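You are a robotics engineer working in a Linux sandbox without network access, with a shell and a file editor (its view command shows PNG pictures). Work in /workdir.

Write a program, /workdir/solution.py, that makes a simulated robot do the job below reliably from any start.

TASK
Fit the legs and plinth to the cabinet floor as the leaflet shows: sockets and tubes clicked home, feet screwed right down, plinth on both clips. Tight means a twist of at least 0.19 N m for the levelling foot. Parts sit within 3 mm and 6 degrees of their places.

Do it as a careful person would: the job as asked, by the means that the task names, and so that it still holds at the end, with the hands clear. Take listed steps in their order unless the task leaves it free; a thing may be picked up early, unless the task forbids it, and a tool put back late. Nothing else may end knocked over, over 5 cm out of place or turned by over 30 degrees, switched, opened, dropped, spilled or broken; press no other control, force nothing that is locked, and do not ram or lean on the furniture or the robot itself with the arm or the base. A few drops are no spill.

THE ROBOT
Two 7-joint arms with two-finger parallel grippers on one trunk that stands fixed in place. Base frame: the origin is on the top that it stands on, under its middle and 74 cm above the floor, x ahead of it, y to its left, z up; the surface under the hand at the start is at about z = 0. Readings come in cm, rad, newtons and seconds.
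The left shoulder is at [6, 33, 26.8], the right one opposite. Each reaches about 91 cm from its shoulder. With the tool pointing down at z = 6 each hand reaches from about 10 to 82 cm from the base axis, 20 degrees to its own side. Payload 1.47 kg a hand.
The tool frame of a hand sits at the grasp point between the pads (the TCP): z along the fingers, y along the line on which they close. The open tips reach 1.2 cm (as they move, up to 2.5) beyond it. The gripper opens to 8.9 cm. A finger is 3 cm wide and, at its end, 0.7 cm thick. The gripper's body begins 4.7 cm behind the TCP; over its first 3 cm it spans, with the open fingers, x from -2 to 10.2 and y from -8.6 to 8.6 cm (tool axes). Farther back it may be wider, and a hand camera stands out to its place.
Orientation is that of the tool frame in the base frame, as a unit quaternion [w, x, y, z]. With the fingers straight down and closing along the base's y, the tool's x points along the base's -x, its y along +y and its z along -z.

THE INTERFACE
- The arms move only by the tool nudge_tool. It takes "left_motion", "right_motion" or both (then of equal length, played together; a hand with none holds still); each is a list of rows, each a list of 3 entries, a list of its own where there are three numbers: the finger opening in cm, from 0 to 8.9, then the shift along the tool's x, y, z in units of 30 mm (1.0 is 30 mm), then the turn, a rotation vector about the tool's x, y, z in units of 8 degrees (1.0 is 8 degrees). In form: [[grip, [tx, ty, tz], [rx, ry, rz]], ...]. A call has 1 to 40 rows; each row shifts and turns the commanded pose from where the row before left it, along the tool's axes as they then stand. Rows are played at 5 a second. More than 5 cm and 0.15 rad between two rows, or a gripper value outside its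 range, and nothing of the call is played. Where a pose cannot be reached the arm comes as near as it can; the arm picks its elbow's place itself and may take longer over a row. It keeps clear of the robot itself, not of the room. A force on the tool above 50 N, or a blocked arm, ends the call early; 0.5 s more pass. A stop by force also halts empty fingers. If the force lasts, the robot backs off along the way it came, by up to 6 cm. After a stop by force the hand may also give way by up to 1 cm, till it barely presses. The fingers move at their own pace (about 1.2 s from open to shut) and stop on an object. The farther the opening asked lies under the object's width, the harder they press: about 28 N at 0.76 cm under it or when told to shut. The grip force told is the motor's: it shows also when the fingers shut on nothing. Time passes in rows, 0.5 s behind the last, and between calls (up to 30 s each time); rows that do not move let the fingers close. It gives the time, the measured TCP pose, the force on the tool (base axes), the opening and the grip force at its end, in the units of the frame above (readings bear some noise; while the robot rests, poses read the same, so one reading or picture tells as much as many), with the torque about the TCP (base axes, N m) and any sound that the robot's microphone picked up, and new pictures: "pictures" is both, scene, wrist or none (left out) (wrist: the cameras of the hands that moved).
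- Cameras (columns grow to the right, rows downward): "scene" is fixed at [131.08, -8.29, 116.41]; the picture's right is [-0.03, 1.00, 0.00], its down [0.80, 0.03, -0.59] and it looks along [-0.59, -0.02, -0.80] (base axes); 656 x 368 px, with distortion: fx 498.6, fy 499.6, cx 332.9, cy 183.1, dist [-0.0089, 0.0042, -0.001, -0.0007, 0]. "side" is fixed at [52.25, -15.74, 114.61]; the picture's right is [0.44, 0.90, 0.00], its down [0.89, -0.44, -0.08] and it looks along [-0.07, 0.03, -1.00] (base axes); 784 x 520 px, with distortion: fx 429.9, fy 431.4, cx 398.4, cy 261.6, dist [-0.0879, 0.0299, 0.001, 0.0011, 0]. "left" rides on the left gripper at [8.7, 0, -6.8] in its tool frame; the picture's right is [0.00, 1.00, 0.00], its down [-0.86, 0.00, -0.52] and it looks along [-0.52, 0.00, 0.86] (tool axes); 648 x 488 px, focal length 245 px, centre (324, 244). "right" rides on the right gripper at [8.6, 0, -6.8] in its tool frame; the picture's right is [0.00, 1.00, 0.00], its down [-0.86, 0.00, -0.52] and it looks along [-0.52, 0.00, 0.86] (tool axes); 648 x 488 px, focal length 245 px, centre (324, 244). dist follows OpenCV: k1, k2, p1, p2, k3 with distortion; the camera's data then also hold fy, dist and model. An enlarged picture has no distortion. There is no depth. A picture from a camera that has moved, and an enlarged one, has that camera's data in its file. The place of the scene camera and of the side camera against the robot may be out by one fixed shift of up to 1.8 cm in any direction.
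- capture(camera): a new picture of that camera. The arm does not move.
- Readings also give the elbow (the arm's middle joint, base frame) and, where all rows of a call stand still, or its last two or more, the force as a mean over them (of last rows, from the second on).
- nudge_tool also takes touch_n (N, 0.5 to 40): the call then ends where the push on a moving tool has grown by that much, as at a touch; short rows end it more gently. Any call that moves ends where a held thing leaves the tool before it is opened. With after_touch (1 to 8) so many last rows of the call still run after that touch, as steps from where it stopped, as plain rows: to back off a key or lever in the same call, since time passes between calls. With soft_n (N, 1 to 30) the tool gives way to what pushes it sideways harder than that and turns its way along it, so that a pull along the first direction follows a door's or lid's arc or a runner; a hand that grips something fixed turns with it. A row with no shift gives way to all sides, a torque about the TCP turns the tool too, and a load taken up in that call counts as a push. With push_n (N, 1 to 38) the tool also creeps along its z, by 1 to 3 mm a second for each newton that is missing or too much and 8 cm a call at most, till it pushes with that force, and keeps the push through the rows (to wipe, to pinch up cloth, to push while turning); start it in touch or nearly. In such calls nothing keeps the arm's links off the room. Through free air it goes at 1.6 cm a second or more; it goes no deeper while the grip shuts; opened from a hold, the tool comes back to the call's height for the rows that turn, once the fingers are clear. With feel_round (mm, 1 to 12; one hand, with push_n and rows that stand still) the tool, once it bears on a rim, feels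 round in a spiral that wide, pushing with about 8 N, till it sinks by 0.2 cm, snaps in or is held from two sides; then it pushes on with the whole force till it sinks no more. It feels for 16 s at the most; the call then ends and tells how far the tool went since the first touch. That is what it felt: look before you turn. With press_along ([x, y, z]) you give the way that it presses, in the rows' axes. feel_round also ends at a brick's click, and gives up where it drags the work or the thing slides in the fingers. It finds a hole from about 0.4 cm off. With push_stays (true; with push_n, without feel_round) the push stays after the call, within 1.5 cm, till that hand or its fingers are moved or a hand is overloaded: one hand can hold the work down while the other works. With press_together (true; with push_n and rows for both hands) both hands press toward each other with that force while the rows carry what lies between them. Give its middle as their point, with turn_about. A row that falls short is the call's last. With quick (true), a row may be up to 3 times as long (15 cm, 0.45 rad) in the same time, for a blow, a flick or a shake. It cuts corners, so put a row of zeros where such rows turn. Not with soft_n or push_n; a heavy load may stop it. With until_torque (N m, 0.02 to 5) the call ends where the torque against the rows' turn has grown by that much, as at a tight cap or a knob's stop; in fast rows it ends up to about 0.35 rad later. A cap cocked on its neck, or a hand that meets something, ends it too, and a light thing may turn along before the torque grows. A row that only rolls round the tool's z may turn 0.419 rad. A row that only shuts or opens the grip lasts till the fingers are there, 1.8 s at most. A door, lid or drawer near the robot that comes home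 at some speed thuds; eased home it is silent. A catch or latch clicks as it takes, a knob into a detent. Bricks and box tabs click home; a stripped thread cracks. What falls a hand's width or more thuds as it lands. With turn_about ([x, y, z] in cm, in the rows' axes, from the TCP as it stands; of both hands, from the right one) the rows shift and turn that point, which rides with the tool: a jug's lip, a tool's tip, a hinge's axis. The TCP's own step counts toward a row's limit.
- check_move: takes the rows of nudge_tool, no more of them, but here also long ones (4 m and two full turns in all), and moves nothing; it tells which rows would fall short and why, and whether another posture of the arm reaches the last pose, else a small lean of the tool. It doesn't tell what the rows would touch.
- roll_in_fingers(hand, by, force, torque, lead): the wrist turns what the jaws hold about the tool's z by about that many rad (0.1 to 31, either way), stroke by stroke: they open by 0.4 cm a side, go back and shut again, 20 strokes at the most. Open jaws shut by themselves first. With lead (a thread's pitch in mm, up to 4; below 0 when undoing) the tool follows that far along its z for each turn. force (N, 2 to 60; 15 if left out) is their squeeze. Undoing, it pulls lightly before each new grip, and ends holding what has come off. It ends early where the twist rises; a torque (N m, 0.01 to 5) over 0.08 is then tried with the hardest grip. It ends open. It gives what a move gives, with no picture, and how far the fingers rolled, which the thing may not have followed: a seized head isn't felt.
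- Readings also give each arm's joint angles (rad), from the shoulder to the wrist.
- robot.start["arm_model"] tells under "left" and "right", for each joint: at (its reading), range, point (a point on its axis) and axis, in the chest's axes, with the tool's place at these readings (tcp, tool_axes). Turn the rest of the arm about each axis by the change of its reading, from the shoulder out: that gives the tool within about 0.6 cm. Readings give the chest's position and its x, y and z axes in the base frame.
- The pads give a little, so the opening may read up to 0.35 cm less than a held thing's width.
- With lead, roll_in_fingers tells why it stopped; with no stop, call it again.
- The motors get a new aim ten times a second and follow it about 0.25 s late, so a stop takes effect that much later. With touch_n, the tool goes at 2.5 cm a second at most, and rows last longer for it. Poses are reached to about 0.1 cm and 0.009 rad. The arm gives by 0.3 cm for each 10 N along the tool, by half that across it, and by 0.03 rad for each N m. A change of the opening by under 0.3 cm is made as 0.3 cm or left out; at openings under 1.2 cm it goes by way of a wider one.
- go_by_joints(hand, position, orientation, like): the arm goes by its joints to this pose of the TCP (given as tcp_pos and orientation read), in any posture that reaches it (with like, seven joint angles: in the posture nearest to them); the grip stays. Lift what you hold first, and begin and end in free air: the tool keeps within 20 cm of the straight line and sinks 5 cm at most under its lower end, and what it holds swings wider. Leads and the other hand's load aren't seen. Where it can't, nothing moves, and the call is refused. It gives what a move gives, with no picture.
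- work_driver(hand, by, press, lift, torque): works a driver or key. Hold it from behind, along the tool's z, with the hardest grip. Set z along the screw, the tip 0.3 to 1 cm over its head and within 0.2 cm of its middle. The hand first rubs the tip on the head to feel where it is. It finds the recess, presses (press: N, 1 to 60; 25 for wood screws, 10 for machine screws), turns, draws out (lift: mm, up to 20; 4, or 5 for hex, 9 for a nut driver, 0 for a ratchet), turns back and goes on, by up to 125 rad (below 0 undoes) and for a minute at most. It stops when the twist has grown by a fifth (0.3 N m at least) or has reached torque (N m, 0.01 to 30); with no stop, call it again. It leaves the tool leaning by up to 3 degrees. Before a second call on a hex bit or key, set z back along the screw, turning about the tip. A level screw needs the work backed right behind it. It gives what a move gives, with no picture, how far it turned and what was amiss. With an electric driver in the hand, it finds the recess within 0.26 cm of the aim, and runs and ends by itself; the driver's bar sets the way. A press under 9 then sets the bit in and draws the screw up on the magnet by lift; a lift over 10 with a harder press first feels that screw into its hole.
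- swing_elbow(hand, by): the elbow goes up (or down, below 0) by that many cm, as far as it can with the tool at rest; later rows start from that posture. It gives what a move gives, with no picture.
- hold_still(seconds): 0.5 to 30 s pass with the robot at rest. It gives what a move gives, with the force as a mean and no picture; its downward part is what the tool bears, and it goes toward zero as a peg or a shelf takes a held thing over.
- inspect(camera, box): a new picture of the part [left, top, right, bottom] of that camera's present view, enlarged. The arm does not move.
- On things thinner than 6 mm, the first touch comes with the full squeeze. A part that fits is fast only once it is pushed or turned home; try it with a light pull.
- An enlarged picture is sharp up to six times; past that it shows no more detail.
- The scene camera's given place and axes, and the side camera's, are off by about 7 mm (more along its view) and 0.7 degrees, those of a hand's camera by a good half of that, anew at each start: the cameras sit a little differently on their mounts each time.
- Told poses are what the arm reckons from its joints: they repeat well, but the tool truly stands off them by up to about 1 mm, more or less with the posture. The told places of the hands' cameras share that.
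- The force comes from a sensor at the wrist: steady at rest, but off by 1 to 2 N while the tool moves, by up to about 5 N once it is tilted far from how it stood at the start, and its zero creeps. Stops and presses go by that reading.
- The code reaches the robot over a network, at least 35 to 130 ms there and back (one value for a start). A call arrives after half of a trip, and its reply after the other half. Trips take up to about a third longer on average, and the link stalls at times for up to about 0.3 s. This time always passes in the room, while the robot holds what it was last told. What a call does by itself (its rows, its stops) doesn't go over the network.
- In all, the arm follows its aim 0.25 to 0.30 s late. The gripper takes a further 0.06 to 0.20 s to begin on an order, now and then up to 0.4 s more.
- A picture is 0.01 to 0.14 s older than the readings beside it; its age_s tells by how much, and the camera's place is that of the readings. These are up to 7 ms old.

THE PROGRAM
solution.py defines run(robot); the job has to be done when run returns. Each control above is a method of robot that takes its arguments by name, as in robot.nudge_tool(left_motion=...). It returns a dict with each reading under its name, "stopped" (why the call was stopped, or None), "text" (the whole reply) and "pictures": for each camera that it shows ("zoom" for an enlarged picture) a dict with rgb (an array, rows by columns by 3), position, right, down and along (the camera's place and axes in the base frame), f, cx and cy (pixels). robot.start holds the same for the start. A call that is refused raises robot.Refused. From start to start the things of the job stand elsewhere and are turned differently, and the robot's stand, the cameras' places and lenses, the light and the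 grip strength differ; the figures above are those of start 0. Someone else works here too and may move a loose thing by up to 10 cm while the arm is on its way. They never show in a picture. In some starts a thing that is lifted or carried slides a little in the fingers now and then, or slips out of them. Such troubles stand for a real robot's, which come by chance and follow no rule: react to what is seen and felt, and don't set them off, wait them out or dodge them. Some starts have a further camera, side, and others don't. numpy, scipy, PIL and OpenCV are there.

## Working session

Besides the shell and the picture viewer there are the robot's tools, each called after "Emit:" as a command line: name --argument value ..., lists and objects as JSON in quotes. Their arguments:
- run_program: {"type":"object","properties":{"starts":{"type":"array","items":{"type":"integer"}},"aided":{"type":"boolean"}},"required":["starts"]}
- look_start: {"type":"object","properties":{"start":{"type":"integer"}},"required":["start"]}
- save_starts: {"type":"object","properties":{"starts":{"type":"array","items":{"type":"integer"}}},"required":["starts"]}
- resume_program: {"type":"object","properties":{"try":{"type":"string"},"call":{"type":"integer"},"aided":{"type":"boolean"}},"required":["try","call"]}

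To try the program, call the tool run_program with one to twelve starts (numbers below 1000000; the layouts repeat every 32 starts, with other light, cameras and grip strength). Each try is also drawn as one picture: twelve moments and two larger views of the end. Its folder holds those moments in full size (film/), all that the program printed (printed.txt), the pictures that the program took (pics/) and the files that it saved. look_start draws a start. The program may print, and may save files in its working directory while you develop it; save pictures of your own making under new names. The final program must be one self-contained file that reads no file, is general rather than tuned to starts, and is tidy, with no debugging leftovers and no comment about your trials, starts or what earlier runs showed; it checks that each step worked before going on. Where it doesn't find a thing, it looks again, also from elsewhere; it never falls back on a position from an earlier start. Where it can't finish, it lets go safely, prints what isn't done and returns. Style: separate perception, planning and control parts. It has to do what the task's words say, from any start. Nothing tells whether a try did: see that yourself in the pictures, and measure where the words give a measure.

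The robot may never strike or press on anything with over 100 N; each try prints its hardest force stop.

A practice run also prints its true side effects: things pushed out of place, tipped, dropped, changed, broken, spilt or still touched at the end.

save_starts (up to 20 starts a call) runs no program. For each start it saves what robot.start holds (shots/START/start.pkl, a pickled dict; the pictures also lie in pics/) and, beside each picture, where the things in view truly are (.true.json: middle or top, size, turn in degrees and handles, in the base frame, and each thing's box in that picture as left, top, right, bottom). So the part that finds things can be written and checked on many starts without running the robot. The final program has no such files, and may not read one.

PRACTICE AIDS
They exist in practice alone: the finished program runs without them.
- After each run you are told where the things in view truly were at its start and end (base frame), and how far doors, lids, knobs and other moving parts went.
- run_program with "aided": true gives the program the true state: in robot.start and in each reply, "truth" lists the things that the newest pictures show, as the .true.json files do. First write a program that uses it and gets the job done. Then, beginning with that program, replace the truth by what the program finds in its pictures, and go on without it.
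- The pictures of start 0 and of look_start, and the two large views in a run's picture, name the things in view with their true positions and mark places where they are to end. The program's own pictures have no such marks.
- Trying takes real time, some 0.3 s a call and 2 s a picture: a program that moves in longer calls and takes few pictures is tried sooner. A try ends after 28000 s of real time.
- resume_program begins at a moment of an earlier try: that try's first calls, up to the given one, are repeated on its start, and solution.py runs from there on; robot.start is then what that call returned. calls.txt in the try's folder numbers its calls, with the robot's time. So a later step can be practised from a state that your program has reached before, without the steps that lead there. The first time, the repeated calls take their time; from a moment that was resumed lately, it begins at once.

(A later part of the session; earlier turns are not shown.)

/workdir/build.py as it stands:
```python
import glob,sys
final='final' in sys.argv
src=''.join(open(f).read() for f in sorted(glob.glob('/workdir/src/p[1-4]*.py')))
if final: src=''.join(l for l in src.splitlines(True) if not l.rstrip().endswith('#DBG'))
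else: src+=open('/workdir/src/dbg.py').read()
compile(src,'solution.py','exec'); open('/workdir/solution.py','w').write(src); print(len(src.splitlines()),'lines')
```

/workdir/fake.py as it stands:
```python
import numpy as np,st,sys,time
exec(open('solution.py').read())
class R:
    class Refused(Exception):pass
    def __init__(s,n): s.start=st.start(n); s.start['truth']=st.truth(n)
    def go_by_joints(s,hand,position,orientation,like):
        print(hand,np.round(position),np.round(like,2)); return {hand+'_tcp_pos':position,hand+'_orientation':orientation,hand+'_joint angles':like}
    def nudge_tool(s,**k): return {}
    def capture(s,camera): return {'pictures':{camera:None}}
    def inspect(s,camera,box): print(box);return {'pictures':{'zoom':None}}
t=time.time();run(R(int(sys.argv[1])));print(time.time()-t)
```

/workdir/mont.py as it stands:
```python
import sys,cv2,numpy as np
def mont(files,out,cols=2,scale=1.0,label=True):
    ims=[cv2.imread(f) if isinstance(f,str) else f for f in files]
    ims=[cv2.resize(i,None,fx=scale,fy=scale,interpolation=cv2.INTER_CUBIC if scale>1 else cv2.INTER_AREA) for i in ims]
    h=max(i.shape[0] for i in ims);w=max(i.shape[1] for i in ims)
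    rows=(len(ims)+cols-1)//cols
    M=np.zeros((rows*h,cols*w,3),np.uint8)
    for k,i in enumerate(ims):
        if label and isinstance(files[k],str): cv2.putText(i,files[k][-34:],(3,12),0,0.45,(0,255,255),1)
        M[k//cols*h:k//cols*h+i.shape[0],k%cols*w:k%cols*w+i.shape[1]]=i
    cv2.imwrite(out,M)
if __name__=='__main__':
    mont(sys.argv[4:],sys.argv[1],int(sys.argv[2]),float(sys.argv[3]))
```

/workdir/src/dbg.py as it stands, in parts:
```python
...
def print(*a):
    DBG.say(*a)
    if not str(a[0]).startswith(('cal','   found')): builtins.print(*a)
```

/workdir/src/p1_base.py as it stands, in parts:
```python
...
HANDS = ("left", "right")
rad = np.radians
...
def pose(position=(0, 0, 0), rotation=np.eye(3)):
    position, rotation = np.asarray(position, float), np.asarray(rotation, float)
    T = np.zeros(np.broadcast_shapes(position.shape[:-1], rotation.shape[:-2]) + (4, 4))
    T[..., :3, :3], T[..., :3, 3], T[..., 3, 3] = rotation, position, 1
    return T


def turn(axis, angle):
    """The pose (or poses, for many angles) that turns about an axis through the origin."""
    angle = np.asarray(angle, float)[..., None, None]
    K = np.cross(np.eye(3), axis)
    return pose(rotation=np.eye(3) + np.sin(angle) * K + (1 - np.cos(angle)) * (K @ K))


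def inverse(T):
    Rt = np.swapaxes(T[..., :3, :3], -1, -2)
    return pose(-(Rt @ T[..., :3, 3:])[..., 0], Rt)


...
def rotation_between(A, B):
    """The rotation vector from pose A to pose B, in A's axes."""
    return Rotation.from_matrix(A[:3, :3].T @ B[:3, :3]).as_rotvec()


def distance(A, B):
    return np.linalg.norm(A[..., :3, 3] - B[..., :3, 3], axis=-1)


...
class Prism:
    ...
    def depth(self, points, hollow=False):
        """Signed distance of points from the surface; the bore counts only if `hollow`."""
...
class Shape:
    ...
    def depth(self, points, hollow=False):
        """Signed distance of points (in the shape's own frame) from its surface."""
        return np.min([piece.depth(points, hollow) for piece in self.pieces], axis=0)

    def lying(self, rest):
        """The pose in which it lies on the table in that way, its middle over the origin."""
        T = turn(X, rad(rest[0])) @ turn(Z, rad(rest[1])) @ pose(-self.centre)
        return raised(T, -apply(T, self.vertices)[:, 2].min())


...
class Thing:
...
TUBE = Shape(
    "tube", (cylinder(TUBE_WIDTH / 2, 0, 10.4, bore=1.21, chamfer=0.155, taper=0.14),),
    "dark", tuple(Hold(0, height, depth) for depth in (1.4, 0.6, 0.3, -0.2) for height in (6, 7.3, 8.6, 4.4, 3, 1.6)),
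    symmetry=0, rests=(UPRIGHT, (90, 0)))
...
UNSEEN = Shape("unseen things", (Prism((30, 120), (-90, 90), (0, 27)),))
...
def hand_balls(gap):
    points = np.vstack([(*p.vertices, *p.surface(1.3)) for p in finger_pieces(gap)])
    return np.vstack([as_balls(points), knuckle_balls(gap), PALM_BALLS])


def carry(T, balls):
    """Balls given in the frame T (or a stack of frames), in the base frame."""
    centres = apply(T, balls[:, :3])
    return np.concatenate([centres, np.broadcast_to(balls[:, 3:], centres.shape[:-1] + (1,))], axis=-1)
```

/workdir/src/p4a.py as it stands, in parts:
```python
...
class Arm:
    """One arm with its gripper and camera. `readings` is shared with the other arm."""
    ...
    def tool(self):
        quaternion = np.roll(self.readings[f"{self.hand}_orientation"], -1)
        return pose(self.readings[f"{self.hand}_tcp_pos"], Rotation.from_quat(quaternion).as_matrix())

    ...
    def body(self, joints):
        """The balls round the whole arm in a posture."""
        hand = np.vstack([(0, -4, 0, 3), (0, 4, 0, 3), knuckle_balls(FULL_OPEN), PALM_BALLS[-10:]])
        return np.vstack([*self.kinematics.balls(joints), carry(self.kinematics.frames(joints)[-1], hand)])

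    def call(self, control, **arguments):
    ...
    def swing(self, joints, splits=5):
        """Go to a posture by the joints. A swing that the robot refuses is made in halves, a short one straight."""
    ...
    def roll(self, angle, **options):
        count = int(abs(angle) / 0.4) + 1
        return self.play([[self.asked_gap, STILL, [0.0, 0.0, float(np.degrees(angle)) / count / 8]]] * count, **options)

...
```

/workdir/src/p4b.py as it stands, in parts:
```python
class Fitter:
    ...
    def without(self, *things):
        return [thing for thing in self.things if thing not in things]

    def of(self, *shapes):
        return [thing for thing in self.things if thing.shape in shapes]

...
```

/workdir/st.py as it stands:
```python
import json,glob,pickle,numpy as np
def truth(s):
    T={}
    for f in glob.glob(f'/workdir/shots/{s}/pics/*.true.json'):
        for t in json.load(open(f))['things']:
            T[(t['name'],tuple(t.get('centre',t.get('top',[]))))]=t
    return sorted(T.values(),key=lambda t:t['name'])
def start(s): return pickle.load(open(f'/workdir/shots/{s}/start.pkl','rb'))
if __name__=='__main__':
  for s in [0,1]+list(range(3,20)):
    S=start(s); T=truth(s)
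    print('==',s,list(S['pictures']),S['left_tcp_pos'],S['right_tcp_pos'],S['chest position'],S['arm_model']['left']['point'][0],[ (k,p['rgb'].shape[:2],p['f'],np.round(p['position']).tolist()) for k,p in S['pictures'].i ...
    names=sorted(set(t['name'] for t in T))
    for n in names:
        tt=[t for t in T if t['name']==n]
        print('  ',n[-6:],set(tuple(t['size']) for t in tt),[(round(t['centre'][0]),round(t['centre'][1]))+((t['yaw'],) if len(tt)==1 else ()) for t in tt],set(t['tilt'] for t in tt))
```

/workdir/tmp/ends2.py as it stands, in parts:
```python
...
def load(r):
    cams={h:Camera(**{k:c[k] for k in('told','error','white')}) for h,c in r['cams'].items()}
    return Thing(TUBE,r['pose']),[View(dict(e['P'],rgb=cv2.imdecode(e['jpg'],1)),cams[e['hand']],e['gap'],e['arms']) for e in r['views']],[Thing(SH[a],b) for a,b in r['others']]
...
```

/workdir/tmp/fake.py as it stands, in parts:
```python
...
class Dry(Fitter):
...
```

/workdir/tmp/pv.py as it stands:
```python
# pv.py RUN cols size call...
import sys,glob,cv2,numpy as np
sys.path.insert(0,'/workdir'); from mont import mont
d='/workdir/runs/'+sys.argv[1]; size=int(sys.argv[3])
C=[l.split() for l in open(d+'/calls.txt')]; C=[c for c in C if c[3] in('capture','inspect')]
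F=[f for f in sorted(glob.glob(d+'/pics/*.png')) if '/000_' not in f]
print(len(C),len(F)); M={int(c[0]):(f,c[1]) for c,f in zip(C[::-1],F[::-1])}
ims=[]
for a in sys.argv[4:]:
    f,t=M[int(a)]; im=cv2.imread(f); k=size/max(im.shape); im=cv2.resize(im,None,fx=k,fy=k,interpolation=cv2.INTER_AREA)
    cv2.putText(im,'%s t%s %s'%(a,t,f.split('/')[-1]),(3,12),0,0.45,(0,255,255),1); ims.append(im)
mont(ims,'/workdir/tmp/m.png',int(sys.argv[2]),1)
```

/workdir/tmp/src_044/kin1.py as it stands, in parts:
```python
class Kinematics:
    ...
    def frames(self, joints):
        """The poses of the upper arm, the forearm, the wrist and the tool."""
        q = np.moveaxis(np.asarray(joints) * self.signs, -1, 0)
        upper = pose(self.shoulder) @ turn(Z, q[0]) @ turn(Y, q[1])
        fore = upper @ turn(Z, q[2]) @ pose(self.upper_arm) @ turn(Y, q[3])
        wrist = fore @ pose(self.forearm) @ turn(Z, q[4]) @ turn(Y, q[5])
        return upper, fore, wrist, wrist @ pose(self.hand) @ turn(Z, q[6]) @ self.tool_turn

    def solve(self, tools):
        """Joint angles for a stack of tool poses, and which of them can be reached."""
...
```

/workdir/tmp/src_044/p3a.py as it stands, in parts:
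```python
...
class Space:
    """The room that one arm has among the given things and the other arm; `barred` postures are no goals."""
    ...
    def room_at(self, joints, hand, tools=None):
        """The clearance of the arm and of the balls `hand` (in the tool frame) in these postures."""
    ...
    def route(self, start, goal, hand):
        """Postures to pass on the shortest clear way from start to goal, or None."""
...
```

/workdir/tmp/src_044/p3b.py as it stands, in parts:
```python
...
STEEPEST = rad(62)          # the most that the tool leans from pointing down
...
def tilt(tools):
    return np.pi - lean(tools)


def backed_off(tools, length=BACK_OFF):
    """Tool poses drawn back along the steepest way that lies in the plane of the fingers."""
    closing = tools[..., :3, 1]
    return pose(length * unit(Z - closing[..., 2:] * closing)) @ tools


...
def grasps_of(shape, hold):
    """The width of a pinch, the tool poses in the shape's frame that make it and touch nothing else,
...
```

View /workdir/tmp/m.png

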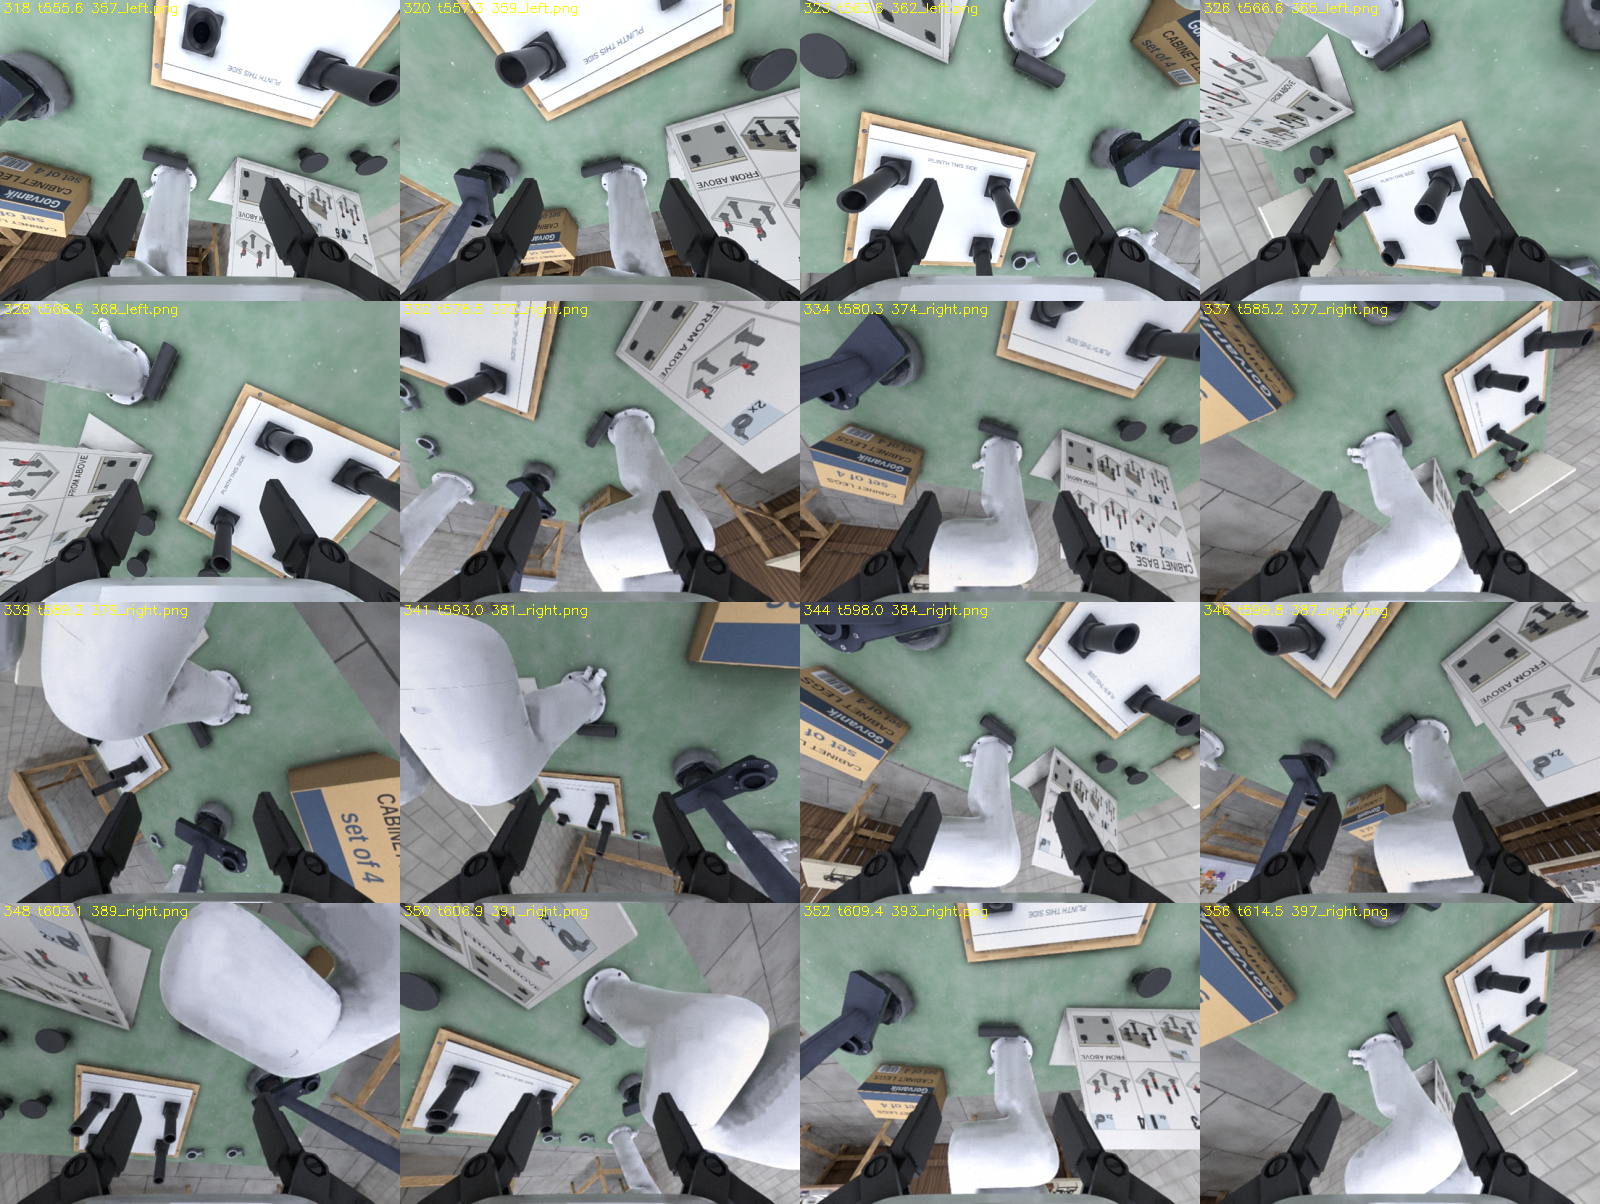

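```bash
cd /workdir && python3 tmp/pv.py 052_start369 2 640 252 260 271 279 2>&1 | tail -3; python3 build.py; cat runs/052_start369/pics/$(ls runs/052_start369/pics | grep json | sed -n 5p) | head -30
```

```text
130 130
2328 lines
{"position": [41.07, -9.77, 49.19], "right": [-0.7674, 0.6412, 0.0054], "down": [0.6257, 0.7468, 0.2255], "along": [0.1406, 0.1764, -0.9743], "f": 245.3, "cx": 324.0, "cy": 244.0, "age_s": 0.041}
```

View /workdir/tmp/m.png

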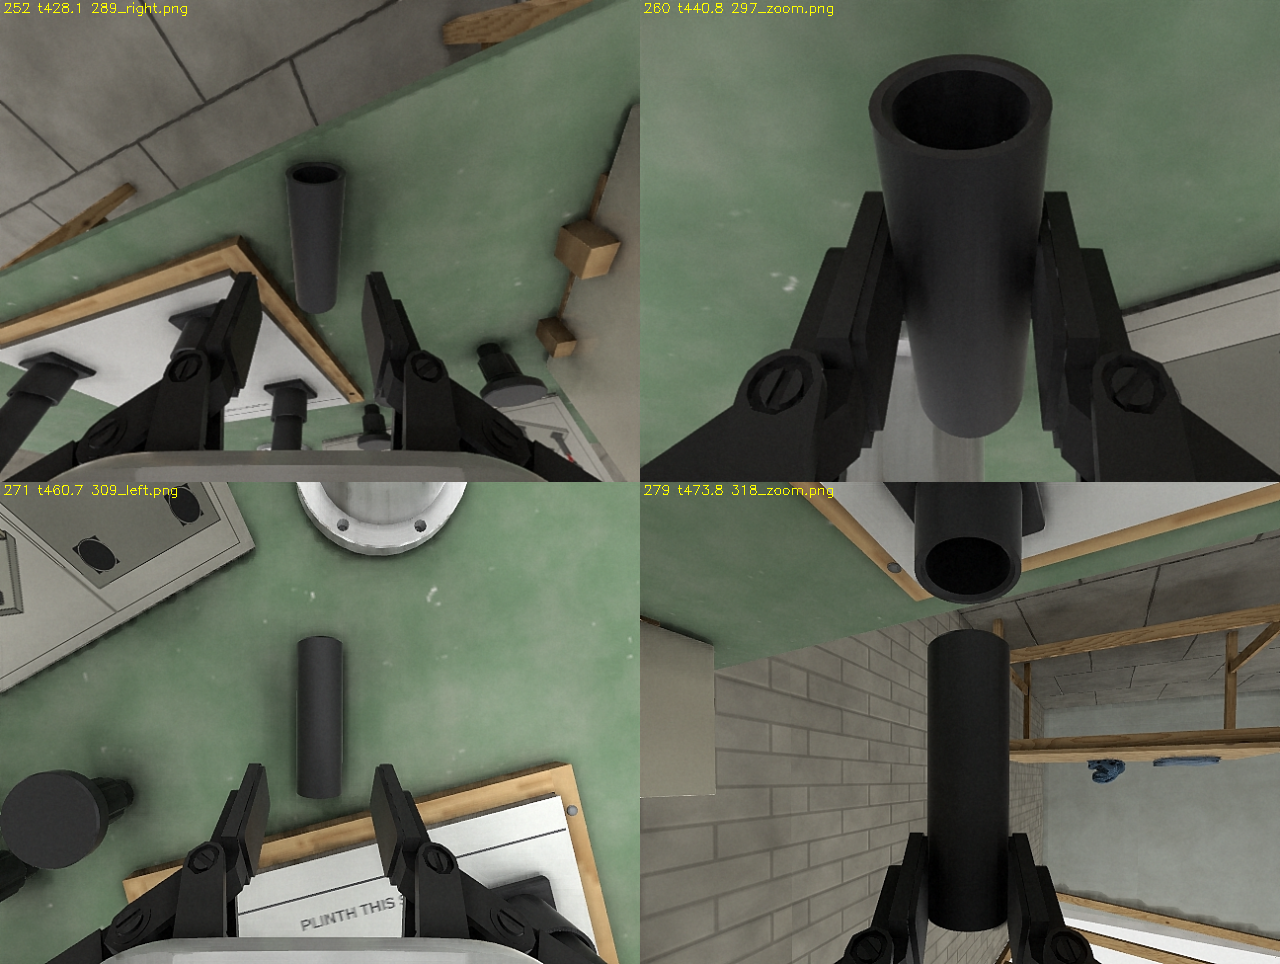

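```bash
cd /workdir && cat > solution.py <<'E'
def run(robot):
    s=robot.start
    print(s['text'][:1500])
    for c in ('scene','left','right'):
        r=robot.capture(camera=c)
    try: robot.capture(camera='side')
    except Exception as e: print(e)
E
```

```text
(no output)
```

Emit:
resume_program --try "052_start369" --call 267

```text
start 369: the program ran to its end; ended at 455 s after 4 calls; force stops 1, the hardest at 85 N; side effects: unit leg1 is still touched; picture: runs/053_start369/film.png
truly, at the start (base frame, cm): plinth clip middle [30.2, 15.7, 1.9], turned 52.0 degrees; plinth clip middle [20.7, 26.3, 1.9], turned -19.0 degrees; plinth board middle [69.3, -40.3, 7.5], turned 45.0 degrees; leg socket middle [24.2, 6.3, 2.1], turned -156.0 degrees; leg tube middle [65.2, -17.2, 1.5], turned -158.0 degrees; levelling foot middle [53.4, -31.0, 2.5], turned 44.0 degrees; leg socket middle [14.1, 20.9, 2.1], turned 43.0 degrees; leg tube middle [66.0, -26.7, 1.5], turned -132.0 degrees; levelling foot middle [36.9, -37.7, 2.5], turned -45.0 degrees; leg socket middle [11.6, -7.9, 2.1], turned -122.0 degrees; leg tube middle [57.8, -20.1, 5.2], turned 78.0 degrees; levelling foot middle [45.0, -41.3, 2.5], turned -174.0 degrees; leg socket middle [8.5, 9.7, 2.1], turned 179.0 degrees; leg tube middle [69.9, -31.5, 1.5], turned -129.0 degrees; levelling foot middle [57.7, -40.6, 2.5], turned -169.0 degrees; cabinet floor panel middle [40.4, -11.2, 0.9], turned 135.0 degrees
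truly, at the end (base frame, cm): plinth clip middle [30.2, 15.7, 1.9], turned 52.0 degrees; plinth clip middle [20.7, 26.3, 1.9], turned -19.0 degrees; plinth board middle [69.3, -40.3, 7.5], turned 45.0 degrees; leg socket middle [53.9, -12.0, 3.0], turned 135.0 degrees; leg tube middle [24.1, -27.5, 1.5], turned -150.0 degrees; levelling foot middle [53.4, -31.0, 2.5], turned 44.0 degrees; leg socket middle [29.1, -8.5, 3.0], turned 135.0 degrees; leg tube middle [39.7, 2.1, 7.6], turned -7.0 degrees; levelling foot middle [36.9, -37.7, 2.5], turned -45.0 degrees; leg socket middle [43.3, -22.6, 3.0], turned -135.0 degrees; leg tube middle [29.1, -8.5, 7.6], turned 84.0 degrees; levelling foot middle [45.0, -41.3, 2.5], turned -174.0 degrees; leg socket middle [39.7, 2.1, 3.0], turned -135.0 degrees; leg tube middle [43.3, -22.6, 7.6], turned -50.0 degrees; levelling foot middle [57.7, -40.6, 2.5], turned -169.0 degrees; cabinet floor panel middle [40.4, -11.3, 0.9], turned 135.0 degrees
t: 454.7
left_tcp_pos: [44.57, 3.67, 12.58]
left_orientation: [-0.108, -0.58, 0.8, 0.111]
left_contact_force: [4.0, 5.2, 3.7]
left_torque: [0.22, 0.23, -0.28]
left_finger_gap: 5.08
left_grasp_force: 0.6
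left_joint angles: [0.702, 0.382, -0.122, 1.817, 0.178, 1.239, -1.389]
left_elbow: [18.49, 23.27, 51.99]
right_tcp_pos: [38.06, -41.99, 37.99]
right_orientation: [-0.002, 0.992, -0.13, -0.001]
right_contact_force: [0.2, 0.0, 0.0]
right_torque: [-0.01, 0.0, -0.03]
right_finger_gap: 3.92
right_grasp_force: 0.1
right_joint angles: [-0.258, -0.469, -0.012, 2.051, -0.002, 1.562, -0.009]
right_elbow: [-2.28, -30.91, 55.31]
chest position: [0.0, -0.01, 26.81]
chest axes: [[1.0, -0.0002, 0.0], [0.0002, 1.0, 0.0], [0.0, 0.0, 1.0]]
stops so far: 1, the hardest at 85 N
stopped (left hand): the force on the tool passed its limit at 85 N (the readings are from after the stop); the commanded pose is now the measured one
```

```bash
cd /workdir && python3 build.py >/dev/null; cat dev.py; cat > tmp/k369.py <<'E'
exec(open('/workdir/tmp/fake.py').read().split("if __name__")[0])
import json,glob
np.set_printoptions(precision=3,suppress=True,linewidth=200)
class R: start=st.start(0)
F=Dry(R); a=F.arms['left']; K=a.kinematics
j=json.load(open('runs/052_start369/pics/309_left.json'))
cam=pose(j['position'],np.array([j[k] for k in('right','down','along')]).T); tool=cam@inverse(a.camera.told)
U,S,V=np.linalg.svd(tool[:3,:3]); tool[:3,:3]=U@V
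g,ok=K.solve(tool[None],0.01); g=g[0]; P('goal',tool[:3,3],g,ok,'park',a.parked)
q=np.array([0.702,0.382,-0.122,1.817,0.178,1.239,-1.389]); P('frac',(q-a.parked)/(g-a.parked)); P(K.frames(q)[-1][:3,3])
tubes=[Thing(TUBE,pose([x,y,2.4])) for x,y in((39.8,2.3),(29.1,-8.3),(43.2,-22.5))]
F.things=F.without(*F.of(UNSEEN))+tubes
o=F.arms['right']; sp=Space(K,F.things,o.body(o.parked))
hand=hand_balls(5.1)
r=sp.route(a.parked,g,hand); P('route',r)
prev=a.parked
for n in r:
    P('leg frac',(q-prev)/(n-prev))
    for t in np.linspace(0,1,21):
        p=prev+t*(n-prev); P('%.2f'%t,p,K.frames(p)[-1][:3,3],sp.room_at(p[None],hand), min(x.depth(carry(K.frames(p)[-1],hand)[:,:3]).min() for x in tubes).round(1))
    prev=n
E
python3 tmp/k369.py
```

```text
import pickle,sys,time,glob,json,numpy as np,cv2
sys.path.insert(0,"/workdir")
from mont import mont
import st
for f in sorted(glob.glob('/workdir/src/p[1-4]*.py')): exec(compile(open(f).read(),f,'exec'))
np.set_printoptions(precision=2,suppress=True,linewidth=170)
def toolof(r,h): return pose(r[h+'_tcp_pos'],Rotation.from_quat(np.roll(r[h+'_orientation'],-1)).as_matrix())
def campose(P): return pose(P['position'],np.array([P['right'],P['down'],P['along']]).T)
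def survey_log(s):
    S=st.start(s); K={h:Kinematics(S['arm_model'][h],np.array(S['chest position'])) for h in HANDS}
    cams={h:Camera(inverse(toolof(S,h))@campose(S['pictures'][h])) for h in HANDS}
    V=[]
    for h,tag,P,r in pickle.load(open(f'/workdir/runs/008_start{s}/log.pkl','rb')):
        o=HANDS[1-HANDS.index(h)]
        arms=np.vstack([*K[o].balls(r[o+'_joint angles']),carry(toolof(r,o),hand_balls(8.9)),K[h].balls(r[h+'_joint angles'])[0]])
        v=View(P,cams[h],r[h+'_finger_gap'],arms); v.hand,v.tag,v.r=h,tag,r; V.append(v)
    return cams,V,K
def calibrated(s):
    cams,V,K=survey_log(s); P={}
    for h in HANDS: P[h]=calibrate(cams[h],[v for v in V if v.hand==h],rad(135))
    return cams,V,K,P
NAMES={'leg socket':SOCKET,'leg tube':TUBE,'plinth clip':CLIP,'levelling foot':FOOT,'plinth board':PLINTH,'cabinet floor panel':PANEL}
def oldview(f,h):
    P,last,tr=pickle.load(open('/workdir/runs/'+f+'.pkl','rb')); P['rgb']=cv2.imread('/workdir/runs/'+f+'.png')[:,:,::-1].copy()
    c=np.load('/workdir/tmp/cal0_%s.npy'%h[0]); cam=Camera(inverse(toolof(last,h))@campose(P),pose(c[:3],Rotation.from_rotvec(c[3:6]).as_matrix()),np.array([205,208,215.]))
    v=View(P,cam,last[h+'_finger_gap'],np.zeros((0,4))); v.truth,v.r=tr,last; return v
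def draw(v,things,crop=None,size=500,others=(),mask=True):
    im=v.rgb[:,:,::-1].copy(); im=255*(im/255)**.7
    if mask: im[...,2]+=40*(1-v.open_sight)
    o,k=np.zeros(2),1.
    if crop is not None:
        uv=v.project(apply(crop.pose,crop.shape.vertices))[0]; c=(uv.min(0)+uv.max(0))/2; w=np.ptp(uv,axis=0).max()*1.3; k=size/w; o=c-w/2
        im=cv2.warpAffine(im,np.array([[k,0,-k*o[0]],[0,k,-k*o[1]]]),(size,size),flags=cv2.INTER_CUBIC)
    im=np.clip(im,0,255).astype(np.uint8)
    for t in things:
        p=visible_edges(t,v,[x for x in others if x is not t])[0]
        if len(p):
            for u in (v.project(p)[0]-o)*k: cv2.circle(im,tuple(np.round(u*16).astype(int).tolist()),16 if crop is not None else 0,(0,255,255),-1,cv2.LINE_AA if crop is not None else 8,4)
    return im
def true_thing(t):
    sh=NAMES[t['name']]; c=t['centre']
    if sh is TUBE and t['tilt']>45: return Thing(sh,pose([c[0],c[1],0])@turn(Z,rad(t['yaw']+90))@sh.lying((90,0)))
    return Thing(sh,pose([c[0],c[1],t['foot_top_z'][0]])@turn(Z,rad(t['yaw']))@sh.lying((0,0)))
def truths(T): return [true_thing(t) for t in T if t['name'] in NAMES]
def centred(v,T,sh): return min([t for t in T if t.shape is sh],key=lambda t:np.linalg.norm(v.project(t.centre)[0]-v.size/2))
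import io,contextlib,re
def run_truth(d):
    return None
SH={x.name:x for x in list(globals().values()) if isinstance(x,Shape)}
class Log:
    def __init__(s,d):
        s.d=pickle.load(open(glob.glob(f'/workdir/runs/{d}/dbg.pkl')[0],'rb')); s.cams={h:Camera(**{k:c[k] for k in('told','error','white')}) for h,c in s.d['end']['cams'].items()}; s.fits=s.d['fits']; s.name=d
    def view(s,i):
        e=s.d['views'][i]; v=View(dict(e['P'],rgb=cv2.imdecode(e['jpg'],1)),s.cams[e['hand']],e['gap'],e['arms']); v.tool,v.truth,v.hand,v.call=e['tool'],e['truth'],e['hand'],e['call']; return v
    def fit(s,i):
        f=s.fits[i]; U=lambda p:Thing(SH[p[0]],p[1]); return s.view(f['view']),U(f['a']),U(f['b']),[U(o) for o in f['others']]
    def tile(s,i,size=400,full=False):
        v,a,b,O=s.fit(i); im=draw(v,[b],None if full else b,size,[o for o in O if o.shape in SEATS]); cv2.putText(im,'%s #%d %s %.2f'%(s.name[-7:],i,s.fits[i]['tag'],s.fits[i]['share']),(3,14),0,.5,(0,0,255),1); return im
goal [ 28.098 -25.228   8.114] [ 1.048  0.69   0.     1.55   0.635  1.001 -1.945] [ True] park [-0.712 -0.626 -0.     2.217 -0.     1.55  -0.014]
frac [0.803 0.766  -inf 0.6   0.28  0.566 0.712]
[44.494  3.604 12.606]
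route [array([ 1.048,  0.69 ,  0.   ,  1.55 ,  0.635,  1.001, -1.945])]
leg frac [0.803 0.766  -inf 0.6   0.28  0.566 0.712]
0.00 [-0.712 -0.626  0.     2.217 -0.     1.55  -0.014] [27.998 52.002 36.   ] [1.5] 50.5
0.05 [-0.624 -0.56   0.     2.184  0.032  1.523 -0.11 ] [31.56  50.464 35.644] [1.5] 48.3
0.10 [-0.536 -0.494  0.     2.15   0.064  1.495 -0.207] [35.01  48.466 35.188] [1.5] 46.0
0.15 [-0.448 -0.428  0.     2.117  0.095  1.468 -0.303] [38.291 46.014 34.627] [1.5] 43.4
0.20 [-0.36  -0.362  0.     2.084  0.127  1.44  -0.4  ] [41.344 43.125 33.959] [1.5] 40.6
0.25 [-0.272 -0.297  0.     2.05   0.159  1.413 -0.496] [44.114 39.823 33.183] [1.5] 37.6
0.30 [-0.184 -0.231  0.     2.017  0.191  1.385 -0.593] [46.545 36.137 32.295] [1.5] 34.2
0.35 [-0.096 -0.165  0.     1.984  0.222  1.358 -0.69 ] [48.588 32.105 31.295] [1.5] 30.8
0.40 [-0.008 -0.099  0.     1.95   0.254  1.33  -0.786] [50.195 27.772 30.181] [1.5] 27.2
0.45 [ 0.08  -0.033  0.     1.917  0.286  1.303 -0.883] [51.326 23.189 28.953] [1.5] 23.6
0.50 [ 0.168  0.032  0.     1.884  0.318  1.275 -0.979] [51.946 18.412 27.609] [1.5] 20.0
0.55 [ 0.256  0.098  0.     1.85   0.349  1.248 -1.076] [52.027 13.505 26.151] [1.5] 16.5
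0.60 [ 0.344  0.164  0.     1.817  0.381  1.221 -1.173] [51.549  8.531 24.578] [1.5] 13.1
0.65 [ 0.432  0.23   0.     1.784  0.413  1.193 -1.269] [50.5    3.561 22.892] [1.5] 10.0
0.70 [ 0.52   0.295  0.     1.75   0.445  1.166 -1.366] [48.877 -1.335 21.093] [1.5] 7.7
0.75 [ 0.608  0.361  0.     1.717  0.476  1.138 -1.462] [46.687 -6.085 19.186] [1.5] 7.5
0.80 [ 0.696  0.427  0.     1.684  0.508  1.111 -1.559] [ 43.944 -10.618  17.171] [1.5] 7.7
0.85 [ 0.784  0.493  0.     1.65   0.54   1.083 -1.656] [ 40.676 -14.863  15.052] [1.5] 2.7
0.90 [ 0.872  0.559  0.     1.617  0.572  1.056 -1.752] [ 36.915 -18.753  12.833] [1.345] 1.8
0.95 [ 0.96   0.624  0.     1.584  0.603  1.028 -1.849] [ 32.706 -22.227  10.519] [1.5] 3.9
1.00 [ 1.048  0.69   0.     1.55   0.635  1.001 -1.945] [ 28.1   -25.226   8.114] [1.5] 6.7/workdir/tmp/k369.py:10: RuntimeWarning: divide by zero encountered in divide
  q=np.array([0.702,0.382,-0.122,1.817,0.178,1.239,-1.389]); P('frac',(q-a.parked)/(g-a.parked)); P(K.frames(q)[-1][:3,3])
/workdir/tmp/k369.py:18: RuntimeWarning: divide by zero encountered in divide
  P('leg frac',(q-prev)/(n-prev))
```

```bash
cd /workdir && grep -c "DEV" runs/050*/dbg.txt runs/04[0-6]*/dbg.txt 2>/dev/null | grep -v ":0" | head -30; grep -h "DEV" runs/050*/dbg.txt runs/04*/dbg.txt | head -30
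```

```text
runs/050_start320/dbg.txt:1
runs/050_start324/dbg.txt:2
runs/050_start326/dbg.txt:1
runs/046_start300/dbg.txt:1
448 t735    > DEV [ 0.82 -0.44  0.    2.5   0.    1.07  0.82] [ 0.239 -0.375  0.035  2.51  -0.072  0.878  0.367]
174 t270    > DEV [ 0.57  0.72  0.    1.3  -0.45  1.63  1.25] [ 0.48   0.941 -0.033  1.082 -0.436  1.4    2.189]
689 t1278    > DEV [ 1.29 -1.16  0.    2.55 -0.32  0.85 -0.8 ] [ 0.038 -0.894  0.316  2.087 -2.299 -1.148  1.253]
226 t386    > DEV [ 0.63  0.46  0.    1.36 -0.48  2.01 -0.49] [ 0.583  0.37  -0.047  1.745 -0.173  1.246 -0.639]
318 t593    > DEV [ 1.16 -0.01  0.    2.46 -1.5   0.93  2.31] [ 0.787 -0.012  0.374  2.461 -1.504  0.918  2.314]
```

```bash
cd /workdir && cat >> tmp/k369.py <<'E'
P('---- extrapolate')
for f in np.arange(.5,1.01,.05):
    p=a.parked+(q-a.parked)/f; T=K.frames(p)[-1]; P('%.2f'%f,p,T[:3,3],T[:3,2],np.degrees(np.linalg.norm(rotation_between(T,tool))).round())
P('goal z',tool[:3,2])
Tq=K.frames(q)[-1]
res=[]
for flip in (0,1):
  t=Thing(TUBE,pose([24.1,-27.5,0])@turn(Z,rad(-150+90+180*flip))@TUBE.lying((90,0)))
  for h in TUBE.holds[:6]:
    w,G,_=grasps_of(TUBE,h); T=backed_off(t.pose@G); T=T[tilt(T)<STEEPEST]; J,ok=K.solve(T,.01)
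    for j,tt in zip(J[ok],T[ok]):
        path=K.frames(np.linspace(a.parked,j,100))[-1]; d=distance(path,Tq); i=d.argmin()
        res.append((d[i]+.2*np.degrees(np.linalg.norm(rotation_between(path[i],Tq))),d[i],i,j,tt[:3,3],tt[:3,2]))
res.sort(key=lambda r:r[0])
for r in res[:6]: P(*r)
E
python3 tmp/k369.py 2>&1 | sed -n '/extrapolate/,$p'
```

```text
---- extrapolate
0.50 [ 2.116  1.39  -0.244  1.417  0.356  0.928 -2.764] [ -7.475  -7.603 -26.747] [ 0.175  0.482 -0.859] 112.0
0.55 [ 1.859  1.206 -0.222  1.49   0.324  0.985 -2.514] [  0.836 -12.964 -19.62 ] [ 0.012  0.475 -0.88 ] 86.0
0.60 [ 1.645  1.054 -0.203  1.55   0.297  1.032 -2.306] [  9.381 -15.206 -13.486] [-0.107  0.431 -0.896] 65.0
0.65 [ 1.463  0.925 -0.188  1.602  0.274  1.072 -2.13 ] [ 17.187 -15.192  -8.251] [-0.19   0.374 -0.908] 49.0
0.70 [ 1.308  0.814 -0.174  1.646  0.254  1.106 -1.978] [ 23.898 -13.705  -3.786] [-0.245  0.313 -0.918] 38.0
0.75 [ 1.173  0.718 -0.163  1.684  0.237  1.135 -1.847] [ 29.471 -11.334   0.031] [-0.279  0.255 -0.926] 31.0
0.80 [ 1.055  0.634 -0.152  1.717  0.222  1.161 -1.733] [33.999 -8.485  3.307] [-0.299  0.203 -0.932] 29.0
0.85 [ 0.951  0.56  -0.144  1.746  0.209  1.184 -1.632] [37.625 -5.428  6.135] [-0.308  0.157 -0.938] 32.0
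0.90 [ 0.859  0.494 -0.136  1.773  0.198  1.204 -1.542] [40.496 -2.332  8.588] [-0.311  0.117 -0.943] 37.0
0.95 [ 0.776  0.435 -0.128  1.796  0.187  1.223 -1.461] [42.747  0.699 10.728] [-0.308  0.082 -0.948] 43.0
1.00 [ 0.702  0.382 -0.122  1.817  0.178  1.239 -1.389] [44.494  3.604 12.606] [-0.303  0.053 -0.952] 49.0
goal z [-0.432 -0.251 -0.866]
14.564979172734446 10.57156756018632 70 [ 1.141  0.671  0.     1.56   0.332  0.913 -1.681] [ 27.461 -25.572   7.574] [-0.224 -0.129 -0.966]
14.57763960003715 9.38618449269042 70 [ 1.202  0.544  0.     1.818  0.184  0.596 -1.57 ] [ 26.817 -24.73    7.51 ] [-0.027 -0.214 -0.976]
14.587479855851136 10.59314425335321 70 [ 1.145  0.671  0.     1.56   0.332  0.912 -1.678] [ 27.277 -25.654   7.574] [-0.224 -0.129 -0.966]
14.681002669007999 10.573097122399684 70 [ 1.182  0.672  0.     1.546  0.164  0.913 -1.535] [ 27.343 -25.64    7.601] [-0.113 -0.065 -0.991]
14.698579235571781 10.590130828065574 70 [ 1.186  0.672  0.     1.546  0.164  0.913 -1.532] [ 27.159 -25.722   7.601] [-0.113 -0.065 -0.991]
14.76468113865024 9.402486799222777 69 [ 1.205  0.544  0.     1.817  0.183  0.595 -1.566] [ 26.634 -24.811   7.51 ] [-0.027 -0.214 -0.976]
```

```bash
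cd /workdir && python3 build.py final >/dev/null && cat >> solution.py <<'E'

def run(robot):
    np.set_printoptions(precision=2,suppress=True,linewidth=200)
    r=dict(robot.start); r['pictures']={h:robot.capture(camera=h)['pictures'][h] for h in HANDS}
    a=Arm(robot,'left',r); K=a.kinematics
    g=np.array([1.048,0.69,0.,1.55,0.635,1.001,-1.945])
    def bulge(p,q):
        P=K.frames(np.linspace(p,q,41))[-1][:,:3,3]; L=np.linspace(P[0],P[-1],200)
        return np.linalg.norm(P[:,None]-L,axis=2).min(axis=1).max(), np.linalg.norm(P-np.linspace(P[0],P[-1],41),axis=1).max(), np.linalg.norm(np.diff(P,axis=0),axis=1).sum()
    def go(q,tag=''):
        T=K.frames(q)[-1]; p=a.joints; t=r['t']
        try: rep=a.call("go_by_joints", hand='left', position=T[:3, 3].tolist(), like=q.tolist(),orientation=np.roll(Rotation.from_matrix(T[:3, :3]).as_quat(), 1).tolist())
        except Refusal as e: print(tag,'dq %.2f'%np.abs(q-p).max(),np.array(bulge(p,q)),str(e)[:150]); return
        print(tag,'dq %.2f'%np.abs(q-p).max(),np.array(bulge(p,q)),'dt %.1f'%(r['t']-t),'dev %.2f'%np.abs(a.joints-q).max(),(rep['stopped'] or '')[:80], a.tool[:3,3] if rep['stopped'] else '')
    for f in (.5,1,.5,0): go(a.parked+f*(g-a.parked),'half')
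    for reach in (-.3,.15):
      for d in (.6,1.0,1.3,1.5,1.6,1.7,1.8,1.9,2.0):
        p=np.array([0.9-d,reach,0,1.55-reach*1.2,0,1.2,0]); q=p+[d,0,0,0,0,0,0]
        for f in (.5,1): 
            T=a.joints+f*(p-a.joints); a.swing(T)
        go(q,'arc')
    for f in (.5,1): a.swing(a.joints+f*(a.parked-a.joints))
    go(g,'whole')
E
```

```text
(no output)
```

Emit:
resume_program --try "052_start369" --call 266

```text
start 369: the program ran to its end; ended at 599 s after 63 calls; force stops 0; side effects: none; picture: runs/054_start369/film.png
truly, at the start (base frame, cm): plinth clip middle [30.2, 15.7, 1.9], turned 52.0 degrees; plinth clip middle [20.7, 26.3, 1.9], turned -19.0 degrees; plinth board middle [69.3, -40.3, 7.5], turned 45.0 degrees; leg socket middle [24.2, 6.3, 2.1], turned -156.0 degrees; leg tube middle [65.2, -17.2, 1.5], turned -158.0 degrees; levelling foot middle [53.4, -31.0, 2.5], turned 44.0 degrees; leg socket middle [14.1, 20.9, 2.1], turned 43.0 degrees; leg tube middle [66.0, -26.7, 1.5], turned -132.0 degrees; levelling foot middle [36.9, -37.7, 2.5], turned -45.0 degrees; leg socket middle [11.6, -7.9, 2.1], turned -122.0 degrees; leg tube middle [57.8, -20.1, 5.2], turned 78.0 degrees; levelling foot middle [45.0, -41.3, 2.5], turned -174.0 degrees; leg socket middle [8.5, 9.7, 2.1], turned 179.0 degrees; leg tube middle [69.9, -31.5, 1.5], turned -129.0 degrees; levelling foot middle [57.7, -40.6, 2.5], turned -169.0 degrees; cabinet floor panel middle [40.4, -11.2, 0.9], turned 135.0 degrees
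truly, at the end (base frame, cm): plinth clip middle [30.2, 15.7, 1.9], turned 52.0 degrees; plinth clip middle [20.7, 26.3, 1.9], turned -19.0 degrees; plinth board middle [69.3, -40.3, 7.5], turned 45.0 degrees; leg socket middle [53.9, -12.0, 3.0], turned 135.0 degrees; leg tube middle [24.1, -27.5, 1.5], turned -150.0 degrees; levelling foot middle [53.4, -31.0, 2.5], turned 44.0 degrees; leg socket middle [29.1, -8.5, 3.0], turned 135.0 degrees; leg tube middle [39.7, 2.1, 7.6], turned -7.0 degrees; levelling foot middle [36.9, -37.7, 2.5], turned -45.0 degrees; leg socket middle [43.3, -22.6, 3.0], turned -135.0 degrees; leg tube middle [29.1, -8.5, 7.6], turned 84.0 degrees; levelling foot middle [45.0, -41.3, 2.5], turned -174.0 degrees; leg socket middle [39.7, 2.1, 3.0], turned -135.0 degrees; leg tube middle [43.3, -22.6, 7.6], turned -50.0 degrees; levelling foot middle [57.7, -40.6, 2.5], turned -169.0 degrees; cabinet floor panel middle [40.5, -11.3, 0.9], turned 135.0 degrees
half dq 0.97 [ 6.11  6.3  44.37] dt 2.8 dev 0.07  
half dq 0.97 [ 7.27  7.39 56.16] dt 2.6 dev 0.06  
half dq 0.95 [ 7.18  7.29 55.94] dt 2.7 dev 0.06  
half dq 0.96 [ 6.18  6.39 44.53] dt 2.6 dev 0.01  
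arc dq 0.61 [ 2.06  2.06 27.66] dt 1.4 dev 0.03  
arc dq 1.00 [ 5.6   5.6  45.93] dt 2.6 dev 0.03  
arc dq 1.28 [ 9.38  9.38 59.82] dt 3.2 dev 0.03  
arc dq 1.48 [12.32 12.32 69.01] dt 2.4 dev 0.03  
arc dq 1.57 [13.95 13.95 73.68] dt 3.3 dev 0.03  
arc dq 1.67 [15.64 15.64 78.23] dt 3.4 dev 0.03  
arc dq 1.81 [17.5  17.5  83.13] dt 2.7 dev 0.03  
arc dq 1.89 [19.25 19.25 87.51] dt 3.6 dev 0.03  
arc dq 1.95 [21.17 21.17 92.13] dt 3.7 dev 0.03  
arc dq 0.59 [ 2.67  2.67 36.07] dt 2.4 dev 0.01  
arc dq 0.97 [ 7.44  7.44 60.6 ] dt 1.9 dev 0.06  
arc dq 1.27 [12.31 12.31 78.49] dt 3.0 dev 0.05  
arc dq 1.47 [16.21 16.21 90.59] dt 2.5 dev 0.04  
arc dq 1.55 [18.25 18.25 96.48] dt 3.5 dev 0.04  
arc dq 1.67 [ 20.56  20.56 102.74] dt 3.4 dev 0.03  
arc dq 1.75 [ 22.85  22.85 108.67] dt 3.5 dev 0.05  
arc dq 1.86 [ 25.27  25.26 114.73] dt 3.0 dev 0.10  
arc dq 2.00 [ 27.76  27.76 120.72] dt 3.8 dev 0.05  
whole dq 1.94 [ 24.24  24.98 100.34] dt 2.9 dev 0.05
```

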